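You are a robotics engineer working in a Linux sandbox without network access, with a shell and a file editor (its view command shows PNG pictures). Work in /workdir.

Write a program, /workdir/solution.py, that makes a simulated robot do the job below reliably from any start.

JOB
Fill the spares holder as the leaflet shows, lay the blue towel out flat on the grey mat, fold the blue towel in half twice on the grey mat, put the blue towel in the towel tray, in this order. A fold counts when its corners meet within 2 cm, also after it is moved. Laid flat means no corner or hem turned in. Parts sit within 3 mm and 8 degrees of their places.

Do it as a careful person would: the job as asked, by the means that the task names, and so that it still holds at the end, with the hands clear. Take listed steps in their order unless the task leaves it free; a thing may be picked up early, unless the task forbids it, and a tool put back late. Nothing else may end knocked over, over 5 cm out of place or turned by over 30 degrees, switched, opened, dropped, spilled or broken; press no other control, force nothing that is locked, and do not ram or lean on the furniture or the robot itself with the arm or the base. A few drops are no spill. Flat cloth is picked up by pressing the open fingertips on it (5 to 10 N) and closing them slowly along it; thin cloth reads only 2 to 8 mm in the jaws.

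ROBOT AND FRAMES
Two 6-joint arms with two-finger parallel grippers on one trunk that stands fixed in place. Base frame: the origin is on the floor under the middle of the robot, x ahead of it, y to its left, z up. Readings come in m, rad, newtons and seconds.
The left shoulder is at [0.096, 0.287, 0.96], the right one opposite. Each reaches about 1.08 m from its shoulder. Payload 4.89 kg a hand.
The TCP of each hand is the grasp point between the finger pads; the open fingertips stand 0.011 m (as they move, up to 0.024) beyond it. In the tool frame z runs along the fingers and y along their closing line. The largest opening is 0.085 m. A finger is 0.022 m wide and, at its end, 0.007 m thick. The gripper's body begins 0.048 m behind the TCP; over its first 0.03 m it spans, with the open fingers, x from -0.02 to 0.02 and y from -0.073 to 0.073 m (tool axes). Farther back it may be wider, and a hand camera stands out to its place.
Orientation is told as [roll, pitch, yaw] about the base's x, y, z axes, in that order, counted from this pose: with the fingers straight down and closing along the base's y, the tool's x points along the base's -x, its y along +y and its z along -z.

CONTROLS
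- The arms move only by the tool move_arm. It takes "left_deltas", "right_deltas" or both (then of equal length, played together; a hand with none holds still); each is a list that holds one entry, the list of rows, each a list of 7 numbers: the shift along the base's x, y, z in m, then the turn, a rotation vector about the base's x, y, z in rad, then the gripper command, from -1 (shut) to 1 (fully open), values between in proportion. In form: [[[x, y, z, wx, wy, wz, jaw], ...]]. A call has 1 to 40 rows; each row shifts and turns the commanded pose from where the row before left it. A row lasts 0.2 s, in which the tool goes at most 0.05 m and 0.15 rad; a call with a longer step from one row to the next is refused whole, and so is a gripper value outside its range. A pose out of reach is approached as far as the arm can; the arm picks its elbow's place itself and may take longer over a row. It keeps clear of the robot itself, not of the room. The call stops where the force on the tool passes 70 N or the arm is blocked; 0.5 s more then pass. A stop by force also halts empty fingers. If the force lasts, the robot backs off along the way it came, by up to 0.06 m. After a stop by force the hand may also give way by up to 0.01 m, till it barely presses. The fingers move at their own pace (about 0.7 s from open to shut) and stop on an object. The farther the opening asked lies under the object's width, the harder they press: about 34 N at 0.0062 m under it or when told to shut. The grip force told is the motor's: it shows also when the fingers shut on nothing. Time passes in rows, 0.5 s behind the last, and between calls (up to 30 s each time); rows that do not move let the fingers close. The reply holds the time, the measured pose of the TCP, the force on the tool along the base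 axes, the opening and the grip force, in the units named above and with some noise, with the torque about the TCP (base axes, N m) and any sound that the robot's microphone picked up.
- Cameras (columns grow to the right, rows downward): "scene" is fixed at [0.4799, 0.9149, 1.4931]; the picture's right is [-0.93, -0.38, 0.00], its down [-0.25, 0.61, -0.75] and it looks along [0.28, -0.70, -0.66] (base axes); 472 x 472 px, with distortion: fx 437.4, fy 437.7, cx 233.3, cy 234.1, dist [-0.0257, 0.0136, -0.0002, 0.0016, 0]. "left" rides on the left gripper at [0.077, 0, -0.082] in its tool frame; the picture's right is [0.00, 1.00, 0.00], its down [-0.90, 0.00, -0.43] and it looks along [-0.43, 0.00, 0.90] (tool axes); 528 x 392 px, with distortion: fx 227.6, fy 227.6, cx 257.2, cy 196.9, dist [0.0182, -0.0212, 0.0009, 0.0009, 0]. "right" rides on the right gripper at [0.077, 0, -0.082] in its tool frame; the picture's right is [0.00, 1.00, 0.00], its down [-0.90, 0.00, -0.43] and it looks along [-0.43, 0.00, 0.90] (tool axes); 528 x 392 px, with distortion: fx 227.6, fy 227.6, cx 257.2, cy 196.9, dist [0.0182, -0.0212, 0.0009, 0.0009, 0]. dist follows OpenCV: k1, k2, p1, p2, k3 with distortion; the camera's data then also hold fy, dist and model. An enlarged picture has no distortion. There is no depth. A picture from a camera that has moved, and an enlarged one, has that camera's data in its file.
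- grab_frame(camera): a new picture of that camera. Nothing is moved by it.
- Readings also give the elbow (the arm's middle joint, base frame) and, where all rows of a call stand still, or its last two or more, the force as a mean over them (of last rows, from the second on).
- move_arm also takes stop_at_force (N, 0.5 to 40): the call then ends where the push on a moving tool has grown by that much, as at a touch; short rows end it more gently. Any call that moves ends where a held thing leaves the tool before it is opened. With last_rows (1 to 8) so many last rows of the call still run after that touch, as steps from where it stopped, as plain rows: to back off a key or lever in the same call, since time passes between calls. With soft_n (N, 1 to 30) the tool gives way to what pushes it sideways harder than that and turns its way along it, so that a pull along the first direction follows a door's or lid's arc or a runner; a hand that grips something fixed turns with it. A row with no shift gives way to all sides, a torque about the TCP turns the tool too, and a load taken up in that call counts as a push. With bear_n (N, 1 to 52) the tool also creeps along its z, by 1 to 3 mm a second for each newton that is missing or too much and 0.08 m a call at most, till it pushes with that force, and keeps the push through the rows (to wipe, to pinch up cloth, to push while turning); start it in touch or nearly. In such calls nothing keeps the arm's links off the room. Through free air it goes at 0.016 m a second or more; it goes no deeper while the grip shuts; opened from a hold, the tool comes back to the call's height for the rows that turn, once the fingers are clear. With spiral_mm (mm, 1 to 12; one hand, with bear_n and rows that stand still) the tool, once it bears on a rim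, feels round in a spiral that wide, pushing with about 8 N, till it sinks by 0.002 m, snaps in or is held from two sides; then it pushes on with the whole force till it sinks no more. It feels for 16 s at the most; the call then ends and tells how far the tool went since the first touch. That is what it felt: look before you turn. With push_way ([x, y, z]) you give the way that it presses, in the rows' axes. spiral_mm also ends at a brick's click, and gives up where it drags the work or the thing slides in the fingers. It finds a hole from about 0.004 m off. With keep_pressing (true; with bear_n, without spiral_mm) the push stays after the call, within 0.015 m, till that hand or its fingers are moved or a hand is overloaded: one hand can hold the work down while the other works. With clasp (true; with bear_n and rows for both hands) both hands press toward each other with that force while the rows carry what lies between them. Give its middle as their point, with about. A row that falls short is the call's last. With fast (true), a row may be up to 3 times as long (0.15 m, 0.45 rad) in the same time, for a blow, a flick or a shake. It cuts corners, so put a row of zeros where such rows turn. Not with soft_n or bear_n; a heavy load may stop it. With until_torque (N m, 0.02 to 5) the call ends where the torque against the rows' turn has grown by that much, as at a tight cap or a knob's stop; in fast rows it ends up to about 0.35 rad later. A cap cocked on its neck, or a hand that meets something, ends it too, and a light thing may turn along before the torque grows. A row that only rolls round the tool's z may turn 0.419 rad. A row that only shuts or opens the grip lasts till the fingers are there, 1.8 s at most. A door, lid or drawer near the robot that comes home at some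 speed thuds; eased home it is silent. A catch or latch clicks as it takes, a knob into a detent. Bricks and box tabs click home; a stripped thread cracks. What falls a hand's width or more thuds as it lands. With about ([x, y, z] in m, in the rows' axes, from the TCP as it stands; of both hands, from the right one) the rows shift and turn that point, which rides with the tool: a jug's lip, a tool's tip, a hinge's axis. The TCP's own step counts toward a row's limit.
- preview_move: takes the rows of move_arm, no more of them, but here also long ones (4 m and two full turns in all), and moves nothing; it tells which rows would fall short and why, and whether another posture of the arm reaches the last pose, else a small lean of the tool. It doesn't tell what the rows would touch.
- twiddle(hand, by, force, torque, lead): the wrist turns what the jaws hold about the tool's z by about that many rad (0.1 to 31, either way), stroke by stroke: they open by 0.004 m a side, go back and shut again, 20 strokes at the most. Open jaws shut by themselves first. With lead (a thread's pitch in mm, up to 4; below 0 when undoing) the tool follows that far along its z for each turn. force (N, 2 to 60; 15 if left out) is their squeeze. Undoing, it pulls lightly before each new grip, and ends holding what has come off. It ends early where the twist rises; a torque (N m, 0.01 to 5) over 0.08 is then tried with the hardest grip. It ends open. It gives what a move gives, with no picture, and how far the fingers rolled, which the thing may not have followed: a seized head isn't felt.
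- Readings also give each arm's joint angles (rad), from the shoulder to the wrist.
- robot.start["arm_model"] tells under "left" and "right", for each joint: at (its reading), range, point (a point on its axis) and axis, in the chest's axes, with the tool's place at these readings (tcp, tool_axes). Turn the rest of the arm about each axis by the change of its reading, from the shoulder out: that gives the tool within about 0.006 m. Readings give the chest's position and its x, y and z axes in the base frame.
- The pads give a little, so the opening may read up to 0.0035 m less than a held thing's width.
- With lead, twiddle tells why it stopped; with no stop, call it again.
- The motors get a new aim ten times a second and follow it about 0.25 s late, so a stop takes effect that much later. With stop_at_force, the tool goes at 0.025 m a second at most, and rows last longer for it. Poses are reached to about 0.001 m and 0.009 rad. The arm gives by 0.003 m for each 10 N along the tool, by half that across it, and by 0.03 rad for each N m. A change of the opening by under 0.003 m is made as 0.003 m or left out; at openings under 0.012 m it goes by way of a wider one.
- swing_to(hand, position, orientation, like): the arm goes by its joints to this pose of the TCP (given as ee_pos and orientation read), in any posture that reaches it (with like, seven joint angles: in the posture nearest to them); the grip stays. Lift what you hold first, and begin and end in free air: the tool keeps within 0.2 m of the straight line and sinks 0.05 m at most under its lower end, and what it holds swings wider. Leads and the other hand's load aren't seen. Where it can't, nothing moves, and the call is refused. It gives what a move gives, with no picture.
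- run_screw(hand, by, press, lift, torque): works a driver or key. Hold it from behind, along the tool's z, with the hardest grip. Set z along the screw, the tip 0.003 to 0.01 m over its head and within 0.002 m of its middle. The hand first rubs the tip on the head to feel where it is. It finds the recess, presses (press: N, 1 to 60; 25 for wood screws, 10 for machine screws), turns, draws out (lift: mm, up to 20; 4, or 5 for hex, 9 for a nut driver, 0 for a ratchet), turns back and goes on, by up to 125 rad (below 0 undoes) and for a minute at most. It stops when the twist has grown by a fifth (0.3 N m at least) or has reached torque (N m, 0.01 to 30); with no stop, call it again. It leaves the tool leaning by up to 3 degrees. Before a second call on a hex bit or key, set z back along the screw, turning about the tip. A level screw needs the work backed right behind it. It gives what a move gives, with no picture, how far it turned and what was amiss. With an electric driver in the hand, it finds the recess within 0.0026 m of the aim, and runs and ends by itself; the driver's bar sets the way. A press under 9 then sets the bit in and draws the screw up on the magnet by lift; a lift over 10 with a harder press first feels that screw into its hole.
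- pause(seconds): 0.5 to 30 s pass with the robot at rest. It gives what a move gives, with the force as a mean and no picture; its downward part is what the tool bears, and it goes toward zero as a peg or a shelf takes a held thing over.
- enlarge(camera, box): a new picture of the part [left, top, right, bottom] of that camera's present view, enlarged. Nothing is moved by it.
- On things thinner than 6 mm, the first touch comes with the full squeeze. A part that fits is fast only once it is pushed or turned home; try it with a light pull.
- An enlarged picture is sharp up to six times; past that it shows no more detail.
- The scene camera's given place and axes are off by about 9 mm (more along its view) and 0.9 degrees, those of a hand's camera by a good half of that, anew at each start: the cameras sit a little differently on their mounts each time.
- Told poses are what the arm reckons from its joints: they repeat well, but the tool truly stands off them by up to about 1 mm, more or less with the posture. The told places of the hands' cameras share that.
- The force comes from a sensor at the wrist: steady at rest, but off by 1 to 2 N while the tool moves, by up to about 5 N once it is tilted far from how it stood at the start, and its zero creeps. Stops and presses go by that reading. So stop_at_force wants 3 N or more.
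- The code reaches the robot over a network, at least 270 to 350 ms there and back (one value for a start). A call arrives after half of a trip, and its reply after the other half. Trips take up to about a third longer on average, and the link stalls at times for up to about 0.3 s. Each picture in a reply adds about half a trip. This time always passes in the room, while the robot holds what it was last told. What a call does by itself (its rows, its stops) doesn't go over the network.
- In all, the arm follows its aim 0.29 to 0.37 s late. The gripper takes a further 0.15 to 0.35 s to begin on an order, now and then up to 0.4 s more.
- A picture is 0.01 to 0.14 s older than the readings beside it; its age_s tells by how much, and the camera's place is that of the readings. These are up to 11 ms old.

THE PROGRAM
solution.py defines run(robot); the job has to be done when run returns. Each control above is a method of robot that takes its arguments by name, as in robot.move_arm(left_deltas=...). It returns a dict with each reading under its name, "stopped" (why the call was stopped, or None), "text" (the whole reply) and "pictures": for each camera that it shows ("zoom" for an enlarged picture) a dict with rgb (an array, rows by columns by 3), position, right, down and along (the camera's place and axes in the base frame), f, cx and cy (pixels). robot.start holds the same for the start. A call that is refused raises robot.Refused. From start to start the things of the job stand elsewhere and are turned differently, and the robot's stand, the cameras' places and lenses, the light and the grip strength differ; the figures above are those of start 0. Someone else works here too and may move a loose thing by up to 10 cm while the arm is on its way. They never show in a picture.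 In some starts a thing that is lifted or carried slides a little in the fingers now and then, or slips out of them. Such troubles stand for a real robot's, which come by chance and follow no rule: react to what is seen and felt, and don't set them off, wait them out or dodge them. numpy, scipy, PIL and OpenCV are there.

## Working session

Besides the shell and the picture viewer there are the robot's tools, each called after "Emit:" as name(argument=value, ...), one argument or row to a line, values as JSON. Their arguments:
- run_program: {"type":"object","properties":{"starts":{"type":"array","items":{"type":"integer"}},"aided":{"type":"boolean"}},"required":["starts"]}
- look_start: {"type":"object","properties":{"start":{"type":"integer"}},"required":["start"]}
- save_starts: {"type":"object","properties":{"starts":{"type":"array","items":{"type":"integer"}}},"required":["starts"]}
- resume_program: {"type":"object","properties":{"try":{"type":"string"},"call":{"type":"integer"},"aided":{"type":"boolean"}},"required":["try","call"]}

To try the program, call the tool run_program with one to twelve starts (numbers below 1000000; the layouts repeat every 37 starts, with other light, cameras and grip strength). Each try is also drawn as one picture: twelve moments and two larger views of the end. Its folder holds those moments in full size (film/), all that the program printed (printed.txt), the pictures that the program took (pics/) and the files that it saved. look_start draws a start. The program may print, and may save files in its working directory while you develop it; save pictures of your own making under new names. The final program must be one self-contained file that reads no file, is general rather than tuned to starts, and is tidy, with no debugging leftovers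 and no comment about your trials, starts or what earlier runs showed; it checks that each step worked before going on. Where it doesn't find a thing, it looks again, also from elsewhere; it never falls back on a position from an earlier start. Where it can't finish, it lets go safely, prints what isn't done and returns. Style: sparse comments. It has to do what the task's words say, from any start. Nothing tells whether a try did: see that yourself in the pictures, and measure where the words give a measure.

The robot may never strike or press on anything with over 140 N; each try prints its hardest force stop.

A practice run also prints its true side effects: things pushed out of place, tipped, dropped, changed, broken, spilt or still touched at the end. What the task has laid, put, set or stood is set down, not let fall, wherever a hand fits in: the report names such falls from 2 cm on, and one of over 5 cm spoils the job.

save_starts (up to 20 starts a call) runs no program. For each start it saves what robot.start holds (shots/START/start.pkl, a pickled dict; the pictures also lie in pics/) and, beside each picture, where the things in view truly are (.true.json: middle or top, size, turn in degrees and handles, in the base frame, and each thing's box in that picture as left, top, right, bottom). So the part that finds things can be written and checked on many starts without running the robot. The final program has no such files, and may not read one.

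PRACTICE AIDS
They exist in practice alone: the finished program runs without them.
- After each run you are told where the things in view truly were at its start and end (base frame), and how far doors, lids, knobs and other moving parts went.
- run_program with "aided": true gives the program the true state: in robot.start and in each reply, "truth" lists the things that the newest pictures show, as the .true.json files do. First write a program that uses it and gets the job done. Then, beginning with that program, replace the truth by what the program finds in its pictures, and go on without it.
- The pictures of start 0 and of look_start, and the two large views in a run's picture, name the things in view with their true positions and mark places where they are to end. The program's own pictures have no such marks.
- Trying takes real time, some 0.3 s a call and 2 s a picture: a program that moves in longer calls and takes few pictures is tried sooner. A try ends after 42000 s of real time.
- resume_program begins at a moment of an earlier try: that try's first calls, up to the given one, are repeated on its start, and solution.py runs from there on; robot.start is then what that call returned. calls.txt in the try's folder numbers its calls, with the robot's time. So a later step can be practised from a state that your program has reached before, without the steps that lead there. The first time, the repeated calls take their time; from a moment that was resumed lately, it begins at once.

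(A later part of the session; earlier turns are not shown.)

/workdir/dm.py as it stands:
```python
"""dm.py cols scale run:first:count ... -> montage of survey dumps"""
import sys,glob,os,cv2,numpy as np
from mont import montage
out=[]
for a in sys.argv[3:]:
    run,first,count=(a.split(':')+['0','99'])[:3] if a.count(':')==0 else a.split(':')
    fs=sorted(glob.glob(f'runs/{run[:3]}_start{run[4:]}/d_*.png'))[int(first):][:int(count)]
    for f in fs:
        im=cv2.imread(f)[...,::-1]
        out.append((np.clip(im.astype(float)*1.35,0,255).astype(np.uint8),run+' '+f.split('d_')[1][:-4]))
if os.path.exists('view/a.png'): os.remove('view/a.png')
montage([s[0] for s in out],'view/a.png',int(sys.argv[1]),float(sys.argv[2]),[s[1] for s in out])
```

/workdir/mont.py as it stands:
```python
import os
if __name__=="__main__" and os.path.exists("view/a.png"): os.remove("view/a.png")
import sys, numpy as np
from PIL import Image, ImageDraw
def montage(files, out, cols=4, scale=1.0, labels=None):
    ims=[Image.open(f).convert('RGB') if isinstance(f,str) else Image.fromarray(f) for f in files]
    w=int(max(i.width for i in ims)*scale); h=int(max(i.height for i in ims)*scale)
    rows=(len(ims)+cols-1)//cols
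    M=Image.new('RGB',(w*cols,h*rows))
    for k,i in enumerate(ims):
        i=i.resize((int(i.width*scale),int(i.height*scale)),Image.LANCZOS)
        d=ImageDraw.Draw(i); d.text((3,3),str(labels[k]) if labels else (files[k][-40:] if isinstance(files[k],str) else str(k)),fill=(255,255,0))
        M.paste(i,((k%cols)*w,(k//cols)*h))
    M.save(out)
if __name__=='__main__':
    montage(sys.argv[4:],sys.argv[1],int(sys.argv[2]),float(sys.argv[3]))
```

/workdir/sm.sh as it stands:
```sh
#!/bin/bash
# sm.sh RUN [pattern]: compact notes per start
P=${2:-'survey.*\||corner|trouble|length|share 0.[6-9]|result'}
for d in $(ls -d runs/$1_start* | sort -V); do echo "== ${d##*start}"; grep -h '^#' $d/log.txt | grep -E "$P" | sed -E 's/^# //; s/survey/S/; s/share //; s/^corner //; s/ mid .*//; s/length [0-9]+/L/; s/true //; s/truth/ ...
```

Emit:
run_program(
  starts=[1,2,3,4,5,6,7,16,17,18,20,21],
  aided=true,
)

```text
start 1: the program ran to its end; ended at 625 s after 257 calls; force stops 0; side effects: none; picture: runs/029_start1/film.png
truly, at the start (base frame, m): wide torch cup middle [0.852, 0.4, 0.764], turned 67.0 degrees; wide torch cup middle [0.722, 0.393, 0.764], turned 57.0 degrees; gas lens middle [0.736, 0.456, 0.762], turned 146.0 degrees; gas lens middle [0.787, 0.414, 0.762], turned -144.0 degrees; gas lens middle [0.733, 0.592, 0.762], turned -129.0 degrees; small torch cup middle [0.798, 0.487, 0.763], turned -155.0 degrees; small torch cup middle [0.705, 0.335, 0.763], turned -107.0 degrees; small torch cup middle [0.808, 0.338, 0.763], turned -169.0 degrees; torch back cap middle [0.764, 0.343, 0.761], turned 23.0 degrees; torch back cap middle [0.684, 0.545, 0.761], turned 102.0 degrees; blue towel middle [0.762, -0.237, 0.755],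 its own corners [[0.732, -0.249, 0.741], [0.699, -0.292, 0.762], [0.716, -0.276, 0.753], [0.849, -0.139, 0.741]], 28% lying open; grey mat top [0.871, 0.1, 0.744], turned -90.0 degrees; towel tray top [1.021, -0.245, 0.744], turned -90.0 degrees
truly, at the end (base frame, m): wide torch cup middle [0.944, 0.523, 0.769], turned 78.0 degrees; wide torch cup middle [0.946, 0.474, 0.769], turned 113.0 degrees; gas lens middle [0.945, 0.429, 0.767], turned 149.0 degrees; gas lens middle [0.946, 0.345, 0.767], turned -144.0 degrees; gas lens middle [0.946, 0.388, 0.767], turned -141.0 degrees; small torch cup middle [0.898, 0.478, 0.769], turned -156.0 degrees; small torch cup middle [0.897, 0.522, 0.769], turned -92.0 degrees; small torch cup middle [0.898, 0.434, 0.769], turned -161.0 degrees; torch back cap middle [0.897, 0.389, 0.766], turned 28.0 degrees; torch back cap middle [0.898, 0.346, 0.766], turned 85.0 degrees; blue towel middle [1.027, -0.239, 0.748], its own corners [[0.975, -0.156, 0.751], [0.97, -0.151, 0.75], [0.97, -0.154, 0.745], [0.989, -0.188, 0.761]], 26% lying open; grey mat top [0.871, 0.1, 0.744], turned -90.0 degrees; towel tray top [1.021, -0.245, 0.744], turned -90.0 degrees; towel tray middle [1.021, -0.245, 0.755], turned -90.0 degrees
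towel: the hands would get in each other's way
towel: the hands would get in each other's way
towel: the hands would get in each other's way

start 2: the program ran to its end; ended at 854 s after 326 calls; force stops 0; side effects: none; picture: runs/029_start2/film.png
truly, at the start (base frame, m): wide torch cup middle [0.691, 0.378, 0.764], turned 5.0 degrees; wide torch cup middle [0.74, 0.31, 0.764], turned 121.0 degrees; gas lens middle [0.687, 0.176, 0.762], turned -89.0 degrees; gas lens middle [0.745, 0.41, 0.762], turned 42.0 degrees; gas lens middle [0.811, 0.25, 0.762], turned -147.0 degrees; small torch cup middle [0.686, 0.48, 0.763], turned 91.0 degrees; small torch cup middle [0.704, 0.261, 0.763], turned 88.0 degrees; small torch cup middle [0.786, 0.367, 0.763], turned -111.0 degrees; torch back cap middle [0.65, 0.194, 0.761], turned -32.0 degrees; torch back cap middle [0.757, 0.25, 0.761], turned -45.0 degrees; blue towel middle [0.702, -0.398, 0.757], its own corners [[0.681, -0.404, 0.741], [0.647, -0.457, 0.762], [0.685, -0.388, 0.776], [0.777, -0.312, 0.741]], 26% lying open; grey mat top [0.821, -0.05, 0.744], turned -90.0 degrees; towel tray top [0.973, -0.377, 0.744], turned -89.0 degrees; towel tray middle [0.973, -0.377, 0.755], turned -89.0 degrees
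truly, at the end (base frame, m): wide torch cup middle [0.895, 0.325, 0.769], turned -48.0 degrees; wide torch cup middle [0.896, 0.372, 0.769], turned 127.0 degrees; gas lens middle [0.896, 0.196, 0.767], turned -64.0 degrees; gas lens middle [0.895, 0.28, 0.767], turned 52.0 degrees; gas lens middle [0.896, 0.237, 0.767], turned -132.0 degrees; small torch cup middle [0.848, 0.329, 0.769], turned 79.0 degrees; small torch cup middle [0.846, 0.372, 0.769], turned 100.0 degrees; small torch cup middle [0.848, 0.285, 0.769], turned -104.0 degrees; torch back cap middle [0.846, 0.195, 0.766], turned -72.0 degrees; torch back cap middle [0.848, 0.239, 0.766], turned -45.0 degrees; blue towel middle [0.987, -0.402, 0.749], its own corners [[0.919, -0.32, 0.753], [0.924, -0.318, 0.745], [0.916, -0.341, 0.745], [0.982, -0.374, 0.77]], 28% lying open; grey mat top [0.821, -0.05, 0.744], turned -90.0 degrees; towel tray top [0.973, -0.377, 0.744], turned -89.0 degrees; towel tray middle [0.973, -0.377, 0.755], turned -89.0 degrees
holder: the back cap slipped from the fingers
towel: out of reach
towel: out of reach
towel: out of reach
towel: out of reach

start 3: the program ran to its end; ended at 771 s after 296 calls; force stops 0; side effects: none; picture: runs/029_start3/film.png
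truly, at the start (base frame, m): wide torch cup middle [0.662, 0.274, 0.764], turned -68.0 degrees; wide torch cup middle [0.731, 0.523, 0.764], turned 66.0 degrees; gas lens middle [0.725, 0.305, 0.762], turned 122.0 degrees; gas lens middle [0.61, 0.211, 0.762], turned -109.0 degrees; gas lens middle [0.658, 0.331, 0.762], turned 57.0 degrees; small torch cup middle [0.649, 0.453, 0.763], turned 165.0 degrees; small torch cup middle [0.769, 0.317, 0.763], turned -27.0 degrees; small torch cup middle [0.716, 0.444, 0.763], turned -19.0 degrees; torch back cap middle [0.707, 0.401, 0.761], turned -24.0 degrees; torch back cap middle [0.749, 0.372, 0.761], turned 107.0 degrees; blue towel middle [0.718, -0.394, 0.757], its own corners [[0.696, -0.399, 0.741], [0.7, -0.478, 0.745], [0.681, -0.431, 0.778], [0.807, -0.306, 0.741]], 28% lying open; grey mat top [0.821, 0.0, 0.744], turned -90.0 degrees; towel tray top [0.971, -0.345, 0.744], turned -90.0 degrees
truly, at the end (base frame, m): wide torch cup middle [0.894, 0.374, 0.769], turned -105.0 degrees; wide torch cup middle [0.896, 0.423, 0.769], turned 57.0 degrees; gas lens middle [0.896, 0.246, 0.767], turned 130.0 degrees; gas lens middle [0.895, 0.287, 0.767], turned -96.0 degrees; gas lens middle [0.895, 0.33, 0.767], turned 57.0 degrees; small torch cup middle [0.848, 0.379, 0.769], turned 160.0 degrees; small torch cup middle [0.848, 0.423, 0.769], turned -17.0 degrees; small torch cup middle [0.848, 0.335, 0.769], turned -17.0 degrees; torch back cap middle [0.848, 0.245, 0.766], turned -34.0 degrees; torch back cap middle [0.848, 0.289, 0.766], turned 102.0 degrees; blue towel middle [0.976, -0.342, 0.748], its own corners [[0.919, -0.26, 0.75], [0.918, -0.255, 0.75], [0.918, -0.259, 0.745], [0.935, -0.294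, 0.764]], 26% lying open; grey mat top [0.821, 0.0, 0.744], turned -90.0 degrees; towel tray top [0.971, -0.345, 0.744], turned -90.0 degrees; towel tray middle [0.971, -0.345, 0.755], turned -90.0 degrees
towel: out of reach
towel: out of reach
towel: out of reach
towel: out of reach

start 4: the program ran to its end; ended at 789 s after 313 calls; force stops 0; side effects: none; picture: runs/029_start4/film.png
truly, at the start (base frame, m): wide torch cup middle [0.666, 0.243, 0.764], turned 11.0 degrees; wide torch cup middle [0.87, 0.546, 0.764], turned 82.0 degrees; gas lens middle [0.678, 0.339, 0.762], turned -170.0 degrees; gas lens middle [0.681, 0.422, 0.762], turned -151.0 degrees; gas lens middle [0.725, 0.438, 0.762], turned 9.0 degrees; small torch cup middle [0.653, 0.298, 0.763], turned 95.0 degrees; small torch cup middle [0.714, 0.496, 0.763], turned 55.0 degrees; small torch cup middle [0.658, 0.498, 0.763], turned -164.0 degrees; torch back cap middle [0.777, 0.415, 0.761], turned -69.0 degrees; torch back cap middle [0.811, 0.258, 0.761], turned 119.0 degrees; blue towel middle [0.748, -0.35, 0.76], its own corners [[0.714, -0.356, 0.741], [0.72, -0.44, 0.763], [0.685, -0.37, 0.773], [0.824, -0.25, 0.741]], 24% lying open; grey mat top [0.821, 0.0, 0.744], turned -90.0 degrees
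truly, at the end (base frame, m): wide torch cup middle [0.896, 0.422, 0.769], turned 28.0 degrees; wide torch cup middle [0.895, 0.374, 0.769], turned 21.0 degrees; gas lens middle [0.895, 0.245, 0.767], turned 177.0 degrees; gas lens middle [0.895, 0.33, 0.767], turned -158.0 degrees; gas lens middle [0.895, 0.288, 0.767], turned -1.0 degrees; small torch cup middle [0.847, 0.422, 0.769], turned 107.0 degrees; small torch cup middle [0.848, 0.378, 0.769], turned 46.0 degrees; small torch cup middle [0.848, 0.334, 0.769], turned -177.0 degrees; torch back cap middle [0.847, 0.289, 0.766], turned -78.0 degrees; torch back cap middle [0.848, 0.246, 0.766], turned 119.0 degrees; blue towel middle [0.956, -0.335, 0.749], its own corners [[0.892, -0.257, 0.749], [1.014, -0.407, 0.77], [0.884, -0.248, 0.745], [0.885, -0.243, 0.747]], 27% lying open; grey mat top [0.821, 0.0, 0.744], turned -90.0 degrees; towel tray top [0.971, -0.345, 0.744], turned -90.0 degrees; towel tray middle [0.971, -0.345, 0.755], turned -90.0 degrees
towel: out of reach
towel: out of reach
towel: out of reach
towel: out of reach

start 5: the program ran to its end; ended at 922 s after 373 calls; force stops 0; side effects: none; picture: runs/029_start5/film.png
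truly, at the start (base frame, m): wide torch cup middle [0.688, 0.378, 0.764], turned -140.0 degrees; wide torch cup middle [0.77, 0.372, 0.764], turned -141.0 degrees; gas lens middle [0.695, 0.294, 0.762], turned -126.0 degrees; gas lens middle [0.76, 0.29, 0.762], turned 47.0 degrees; gas lens middle [0.643, 0.293, 0.762], turned -179.0 degrees; small torch cup middle [0.713, 0.425, 0.763], turned -87.0 degrees; small torch cup middle [0.88, 0.569, 0.763], turned -69.0 degrees; small torch cup middle [0.681, 0.492, 0.763], turned 134.0 degrees; torch back cap middle [0.73, 0.52, 0.761], turned 12.0 degrees; torch back cap middle [0.774, 0.54, 0.761], turned 45.0 degrees; blue towel middle [0.727, -0.348, 0.756], its own corners [[0.704, -0.353, 0.741], [0.71, -0.423, 0.752], [0.696, -0.379, 0.766], [0.826, -0.274, 0.741]], 29% lying open; grey mat top [0.821, 0.05, 0.744], turned -90.0 degrees; towel tray top [0.971, -0.295, 0.744], turned -90.0 degrees
truly, at the end (base frame, m): wide torch cup middle [0.896, 0.424, 0.769], turned -79.0 degrees; wide torch cup middle [0.896, 0.473, 0.769], turned -133.0 degrees; gas lens middle [0.895, 0.337, 0.767], turned -120.0 degrees; gas lens middle [0.895, 0.295, 0.767], turned 57.0 degrees; gas lens middle [0.895, 0.38, 0.767], turned -168.0 degrees; small torch cup middle [0.848, 0.385, 0.769], turned -88.0 degrees; small torch cup middle [0.847, 0.472, 0.769], turned -75.0 degrees; small torch cup middle [0.847, 0.428, 0.769], turned 126.0 degrees; torch back cap middle [0.847, 0.34, 0.766], turned 4.0 degrees; torch back cap middle [0.847, 0.295, 0.766], turned 27.0 degrees; blue towel middle [0.963, -0.288, 0.748], its own corners [[0.9, -0.214, 0.745], [0.9, -0.208, 0.746], [0.897, -0.216, 0.759], [0.904, -0.216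, 0.758]], 26% lying open; grey mat top [0.821, 0.05, 0.744], turned -90.0 degrees; towel tray top [0.971, -0.295, 0.744], turned -90.0 degrees; towel tray middle [0.971, -0.295, 0.755], turned -90.0 degrees
towel: out of reach
towel: a tip of the towel would not be picked up
towel: out of reach

start 6: the program ran to its end; ended at 758 s after 295 calls; force stops 0; side effects: none; picture: runs/029_start6/film.png
truly, at the start (base frame, m): wide torch cup middle [0.788, 0.308, 0.764], turned 91.0 degrees; wide torch cup middle [0.718, 0.379, 0.764], turned -155.0 degrees; gas lens middle [0.709, 0.324, 0.762], turned -46.0 degrees; gas lens middle [0.745, 0.456, 0.762], turned 60.0 degrees; gas lens middle [0.653, 0.358, 0.762], turned -138.0 degrees; small torch cup middle [0.661, 0.484, 0.763], turned 116.0 degrees; small torch cup middle [0.91, 0.536, 0.763], turned -67.0 degrees; small torch cup middle [0.744, 0.508, 0.763], turned -62.0 degrees; torch back cap middle [0.765, 0.417, 0.761], turned 82.0 degrees; torch back cap middle [0.828, 0.262, 0.761], turned -165.0 degrees; blue towel middle [0.714, -0.3, 0.757], its own corners [[0.696, -0.297, 0.741], [0.65, -0.346, 0.762], [0.658, -0.325, 0.76], [0.816, -0.24, 0.741]], 24% lying open; grey mat top [0.821, 0.05, 0.744], turned -90.0 degrees; towel tray top [0.971, -0.295, 0.744], turned -90.0 degrees
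truly, at the end (base frame, m): wide torch cup middle [0.896, 0.425, 0.769], turned 160.0 degrees; wide torch cup middle [0.894, 0.472, 0.769], turned -147.0 degrees; gas lens middle [0.895, 0.38, 0.767], turned -39.0 degrees; gas lens middle [0.895, 0.337, 0.767], turned 75.0 degrees; gas lens middle [0.895, 0.295, 0.767], turned -138.0 degrees; small torch cup middle [0.848, 0.384, 0.769], turned 108.0 degrees; small torch cup middle [0.848, 0.473, 0.769], turned -70.0 degrees; small torch cup middle [0.847, 0.428, 0.769], turned -68.0 degrees; torch back cap middle [0.848, 0.339, 0.766], turned 77.0 degrees; torch back cap middle [0.847, 0.295, 0.766], turned -162.0 degrees; blue towel middle [0.983, -0.313, 0.749], its own corners [[0.913, -0.239, 0.763], [0.92, -0.233, 0.758], [0.908, -0.246, 0.745], [0.955, -0.249, 0.774]], 28% lying open; grey mat top [0.821, 0.05, 0.744], turned -90.0 degrees; towel tray top [0.971, -0.295, 0.744], turned -90.0 degrees; towel tray middle [0.971, -0.295, 0.755], turned -90.0 degrees
towel: out of reach
towel: out of reach
towel: out of reach
towel: out of reach

start 7: the program ran to its end; ended at 559 s after 230 calls; force stops 0; side effects: none; picture: runs/029_start7/film.png
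truly, at the start (base frame, m): wide torch cup middle [0.728, 0.294, 0.764], turned -89.0 degrees; wide torch cup middle [0.806, 0.317, 0.764], turned 99.0 degrees; gas lens middle [0.72, 0.523, 0.762], turned 103.0 degrees; gas lens middle [0.751, 0.427, 0.762], turned 38.0 degrees; gas lens middle [0.669, 0.302, 0.762], turned -34.0 degrees; small torch cup middle [0.951, 0.441, 0.763], turned 65.0 degrees; small torch cup middle [0.791, 0.407, 0.763], turned 179.0 degrees; small torch cup middle [0.675, 0.231, 0.763], turned -108.0 degrees; torch back cap middle [0.7, 0.479, 0.761], turned 96.0 degrees; torch back cap middle [0.729, 0.368, 0.761], turned 124.0 degrees; blue towel middle [0.71, -0.327, 0.757], its own corners [[0.69, -0.336, 0.741], [0.649, -0.386, 0.767], [0.698, -0.313, 0.778], [0.795, -0.24, 0.741]], 27% lying open; grey mat top [0.821, 0.0, 0.744], turned -90.0 degrees; towel tray top [0.971, -0.345, 0.744], turned -90.0 degrees
truly, at the end (base frame, m): wide torch cup middle [0.894, 0.422, 0.769], turned -78.0 degrees; wide torch cup middle [0.895, 0.374, 0.769], turned 55.0 degrees; gas lens middle [0.895, 0.329, 0.767], turned 92.0 degrees; gas lens middle [0.896, 0.287, 0.767], turned 36.0 degrees; gas lens middle [0.895, 0.245, 0.767], turned -25.0 degrees; small torch cup middle [0.848, 0.335, 0.769], turned 58.0 degrees; small torch cup middle [0.848, 0.422, 0.769], turned -179.0 degrees; small torch cup middle [0.847, 0.378, 0.769], turned -94.0 degrees; torch back cap middle [0.847, 0.289, 0.766], turned 81.0 degrees; torch back cap middle [0.848, 0.246, 0.766], turned 117.0 degrees; blue towel middle [0.991, -0.387, 0.749], its own corners [[0.938, -0.305, 0.753], [0.932, -0.307, 0.753], [0.932, -0.306, 0.745], [0.951, -0.333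, 0.764]], 25% lying open; grey mat top [0.821, 0.0, 0.744], turned -90.0 degrees; towel tray top [0.971, -0.345, 0.744], turned -90.0 degrees; towel tray middle [0.971, -0.345, 0.755], turned -90.0 degrees

start 16: the program ran to its end; ended at 850 s after 338 calls; force stops 0; side effects: none; picture: runs/029_start16/film.png
truly, at the start (base frame, m): wide torch cup middle [0.781, 0.445, 0.764], turned 85.0 degrees; wide torch cup middle [0.684, 0.306, 0.764], turned -172.0 degrees; gas lens middle [0.778, 0.565, 0.762], turned -39.0 degrees; gas lens middle [0.756, 0.318, 0.762], turned -107.0 degrees; gas lens middle [0.727, 0.424, 0.762], turned 158.0 degrees; small torch cup middle [0.683, 0.577, 0.763], turned -47.0 degrees; small torch cup middle [0.728, 0.547, 0.763], turned 83.0 degrees; small torch cup middle [0.716, 0.47, 0.763], turned -118.0 degrees; torch back cap middle [0.662, 0.393, 0.761], turned -68.0 degrees; torch back cap middle [0.8, 0.28, 0.761], turned 42.0 degrees; blue towel middle [0.72, -0.303, 0.758], its own corners [[0.692, -0.312, 0.741], [0.662, -0.36, 0.76], [0.663, -0.338, 0.76], [0.816, -0.223, 0.741]], 25% lying open; grey mat top [0.821, 0.05, 0.744], turned -90.0 degrees; towel tray top [0.973, -0.299, 0.744], turned -90.0 degrees
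truly, at the end (base frame, m): wide torch cup middle [0.896, 0.473, 0.769], turned 88.0 degrees; wide torch cup middle [0.896, 0.425, 0.769], turned -87.0 degrees; gas lens middle [0.896, 0.379, 0.767], turned -49.0 degrees; gas lens middle [0.895, 0.337, 0.767], turned -98.0 degrees; gas lens middle [0.895, 0.296, 0.767], turned 150.0 degrees; small torch cup middle [0.847, 0.384, 0.769], turned -63.0 degrees; small torch cup middle [0.847, 0.428, 0.769], turned 74.0 degrees; small torch cup middle [0.848, 0.472, 0.769], turned -119.0 degrees; torch back cap middle [0.847, 0.295, 0.766], turned -74.0 degrees; torch back cap middle [0.848, 0.34, 0.766], turned 47.0 degrees; blue towel middle [0.959, -0.278, 0.748], its own corners [[0.899, -0.2, 0.749], [0.899, -0.215, 0.76], [0.897, -0.201, 0.745], [0.897, -0.199, 0.747]], 26% lying open; grey mat top [0.821, 0.05, 0.744], turned -90.0 degrees; towel tray top [0.973, -0.299, 0.744], turned -90.0 degrees; towel tray middle [0.973, -0.299, 0.755], turned -90.0 degrees
holder: the wide cup is not in the fingers
holder: the wide cup is no longer where it was
towel: out of reach
towel: out of reach
towel: out of reach
towel: out of reach

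start 17: the program ran to its end; ended at 796 s after 320 calls; force stops 0; side effects: none; picture: runs/029_start17/film.png
truly, at the start (base frame, m): wide torch cup middle [0.688, 0.443, 0.764], turned 124.0 degrees; wide torch cup middle [0.783, 0.268, 0.764], turned 78.0 degrees; gas lens middle [0.834, 0.564, 0.762], turned -132.0 degrees; gas lens middle [0.761, 0.474, 0.762], turned -177.0 degrees; gas lens middle [0.724, 0.327, 0.762], turned -40.0 degrees; small torch cup middle [0.722, 0.56, 0.763], turned 130.0 degrees; small torch cup middle [0.665, 0.297, 0.763], turned -129.0 degrees; small torch cup middle [0.639, 0.443, 0.763], turned -148.0 degrees; torch back cap middle [0.639, 0.347, 0.761], turned -104.0 degrees; torch back cap middle [0.673, 0.395, 0.761], turned 0.0 degrees; blue towel middle [0.747, -0.308, 0.756], its own corners [[0.726, -0.312, 0.741], [0.7, -0.376, 0.767], [0.698, -0.328, 0.767], [0.833, -0.218, 0.741]], 27% lying open; grey mat top [0.821, 0.05, 0.744], turned -90.0 degrees; towel tray top [0.971, -0.295, 0.744], turned -90.0 degrees
truly, at the end (base frame, m): wide torch cup middle [0.895, 0.424, 0.769], turned 163.0 degrees; wide torch cup middle [0.896, 0.472, 0.769], turned 94.0 degrees; gas lens middle [0.895, 0.38, 0.767], turned -138.0 degrees; gas lens middle [0.895, 0.295, 0.767], turned 172.0 degrees; gas lens middle [0.895, 0.337, 0.767], turned -35.0 degrees; small torch cup middle [0.848, 0.473, 0.769], turned 124.0 degrees; small torch cup middle [0.847, 0.428, 0.769], turned -116.0 degrees; small torch cup middle [0.848, 0.385, 0.769], turned -152.0 degrees; torch back cap middle [0.847, 0.339, 0.766], turned -103.0 degrees; torch back cap middle [0.847, 0.295, 0.766], turned -6.0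 degrees; blue towel middle [0.972, -0.295, 0.748], its own corners [[0.915, -0.221, 0.754], [0.911, -0.207, 0.746], [0.912, -0.207, 0.745], [0.933, -0.249, 0.763]], 27% lying open; grey mat top [0.821, 0.05, 0.744], turned -90.0 degrees; towel tray top [0.971, -0.295, 0.744], turned -90.0 degrees; towel tray middle [0.971, -0.295, 0.755], turned -90.0 degrees
towel: the towel slipped from the left hand
towel: out of reach
towel: out of reach
towel: out of reach

start 18: the program ran to its end; ended at 903 s after 387 calls; force stops 0; side effects: none; picture: runs/029_start18/film.png
truly, at the start (base frame, m): wide torch cup middle [0.674, 0.485, 0.764], turned -145.0 degrees; wide torch cup middle [0.606, 0.321, 0.764], turned 147.0 degrees; gas lens middle [0.686, 0.344, 0.762], turned 23.0 degrees; gas lens middle [0.777, 0.201, 0.762], turned -25.0 degrees; gas lens middle [0.656, 0.191, 0.762], turned -104.0 degrees; small torch cup middle [0.753, 0.288, 0.763], turned 136.0 degrees; small torch cup middle [0.703, 0.407, 0.763], turned 109.0 degrees; small torch cup middle [0.808, 0.278, 0.763], turned -111.0 degrees; torch back cap middle [0.699, 0.297, 0.761], turned -118.0 degrees; torch back cap middle [0.718, 0.191, 0.761], turned 96.0 degrees; blue towel middle [0.716, -0.389, 0.756], its own corners [[0.699, -0.394, 0.741], [0.661, -0.448, 0.758], [0.662, -0.453, 0.757], [0.831, -0.321, 0.741]], 29% lying open; grey mat top [0.821, -0.05, 0.744], turned -90.0 degrees; towel tray top [0.973, -0.394, 0.744], turned -90.0 degrees
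truly, at the end (base frame, m): wide torch cup middle [0.895, 0.372, 0.769], turned -154.0 degrees; wide torch cup middle [0.894, 0.325, 0.769], turned 100.0 degrees; gas lens middle [0.896, 0.196, 0.767], turned 35.0 degrees; gas lens middle [0.896, 0.279, 0.767], turned -5.0 degrees; gas lens middle [0.894, 0.238, 0.767], turned -79.0 degrees; small torch cup middle [0.848, 0.329, 0.769], turned 140.0 degrees; small torch cup middle [0.848, 0.372, 0.769], turned 107.0 degrees; small torch cup middle [0.848, 0.284, 0.769], turned -101.0 degrees; torch back cap middle [0.847, 0.196, 0.766], turned -120.0 degrees; torch back cap middle [0.847, 0.24, 0.766], turned 103.0 degrees; blue towel middle [0.899, 0.047, 0.755], its own corners [[0.881, -0.112, 0.747], [0.829, 0.003, 0.753], [0.784, 0.136, 0.745], [0.837, 0.093, 0.745]], 31% lying open; grey mat top [0.821, -0.05, 0.744], turned -90.0 degrees; towel tray top [0.973, -0.394, 0.744], turned -90.0 degrees
holder: the small cup is no longer where it was
towel: stopped in row 22 (left hand): the held thing left the tool; the commanded pose is now the measured one
towel: stopped in row 3 (left hand): the held thing left the tool; the commanded pose is now the measured one
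the towel is not laid flat

start 20: the program ran to its end; ended at 756 s after 295 calls; force stops 0; side effects: none; picture: runs/029_start20/film.png
truly, at the start (base frame, m): wide torch cup middle [0.638, 0.366, 0.764], turned 152.0 degrees; wide torch cup middle [0.703, 0.414, 0.764], turned -145.0 degrees; gas lens middle [0.704, 0.285, 0.762], turned 129.0 degrees; gas lens middle [0.777, 0.282, 0.762], turned -64.0 degrees; gas lens middle [0.677, 0.468, 0.762], turned 13.0 degrees; small torch cup middle [0.736, 0.325, 0.763], turned -91.0 degrees; small torch cup middle [0.785, 0.361, 0.763], turned -48.0 degrees; small torch cup middle [0.754, 0.491, 0.763], turned 143.0 degrees; torch back cap middle [0.705, 0.359, 0.761], turned 96.0 degrees; torch back cap middle [0.759, 0.552, 0.761], turned -43.0 degrees; blue towel middle [0.743, -0.352, 0.759], its own corners [[0.726, -0.353, 0.741], [0.707, -0.419, 0.766], [0.794, -0.369, 0.798], [0.827, -0.269, 0.741]], 28% lying open; grey mat top [0.821, 0.0, 0.744], turned -90.0 degrees; towel tray top [0.971, -0.345, 0.744], turned -90.0 degrees
truly, at the end (base frame, m): wide torch cup middle [0.894, 0.374, 0.769], turned 105.0 degrees; wide torch cup middle [0.895, 0.422, 0.769], turned -144.0 degrees; gas lens middle [0.895, 0.245, 0.767], turned 143.0 degrees; gas lens middle [0.895, 0.288, 0.767], turned -54.0 degrees; gas lens middle [0.896, 0.329, 0.767], turned 8.0 degrees; small torch cup middle [0.848, 0.335, 0.769], turned -88.0 degrees; small torch cup middle [0.848, 0.378, 0.769], turned -45.0 degrees; small torch cup middle [0.848, 0.423, 0.769], turned 138.0 degrees; torch back cap middle [0.848, 0.29, 0.766], turned 92.0 degrees; torch back cap middle [0.848, 0.246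, 0.766], turned -65.0 degrees; blue towel middle [0.981, -0.367, 0.749], its own corners [[0.917, -0.291, 0.754], [0.919, -0.289, 0.75], [0.918, -0.295, 0.745], [0.939, -0.319, 0.763]], 26% lying open; grey mat top [0.821, 0.0, 0.744], turned -90.0 degrees; towel tray top [0.971, -0.345, 0.744], turned -90.0 degrees; towel tray middle [0.971, -0.345, 0.755], turned -90.0 degrees
towel: out of reach
towel: stopped in row 23 (left hand): the arm was blocked (arm near the other arm); the commanded pose is now the measured one
towel: stopped in row 23 (left hand): the arm was blocked (arm near the other arm); the commanded pose is now the measured one
towel: stopped in row 23 (left hand): the arm was blocked (arm near the other arm); the commanded pose is now the measured one

start 21: the program ran to its end; ended at 796 s after 347 calls; force stops 0; side effects: none; picture: runs/029_start21/film.png
truly, at the start (base frame, m): wide torch cup middle [0.748, 0.244, 0.764], turned 128.0 degrees; wide torch cup middle [0.799, 0.507, 0.764], turned 34.0 degrees; gas lens middle [0.79, 0.398, 0.762], turned -19.0 degrees; gas lens middle [0.877, 0.536, 0.762], turned -142.0 degrees; gas lens middle [0.735, 0.381, 0.762], turned 97.0 degrees; small torch cup middle [0.812, 0.242, 0.763], turned -137.0 degrees; small torch cup middle [0.75, 0.422, 0.763], turned 81.0 degrees; small torch cup middle [0.834, 0.438, 0.763], turned 99.0 degrees; torch back cap middle [0.752, 0.309, 0.761], turned 174.0 degrees; torch back cap middle [0.69, 0.282, 0.761], turned 100.0 degrees; blue towel middle [0.748, -0.36, 0.758], its own corners [[0.73, -0.368, 0.741], [0.701, -0.421, 0.761], [0.704, -0.413, 0.761], [0.822, -0.277, 0.741]], 24% lying open; grey mat top [0.871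, 0.0, 0.744], turned -90.0 degrees; towel tray top [1.021, -0.345, 0.744], turned -90.0 degrees
truly, at the end (base frame, m): wide torch cup middle [0.945, 0.374, 0.769], turned 90.0 degrees; wide torch cup middle [0.945, 0.422, 0.769], turned 28.0 degrees; gas lens middle [0.946, 0.287, 0.767], turned -20.0 degrees; gas lens middle [0.945, 0.329, 0.767], turned -154.0 degrees; gas lens middle [0.945, 0.245, 0.767], turned 64.0 degrees; small torch cup middle [0.898, 0.378, 0.769], turned -126.0 degrees; small torch cup middle [0.897, 0.422, 0.768], turned 81.0 degrees; small torch cup middle [0.898, 0.335, 0.769], turned 93.0 degrees; torch back cap middle [0.898, 0.29, 0.766], turned 175.0 degrees; torch back cap middle [0.897, 0.246, 0.766], turned 101.0 degrees; blue towel middle [1.038, -0.352, 0.748], its own corners [[0.98, -0.27, 0.753], [0.977, -0.268, 0.748], [0.977, -0.269, 0.745], [0.986, -0.3, 0.776]], 27% lying open; grey mat top [0.871, 0.0, 0.744], turned -90.0 degrees; towel tray top [1.021, -0.345, 0.744], turned -90.0 degrees; towel tray middle [1.021, -0.345, 0.755], turned -90.0 degrees
towel: out of reach
```

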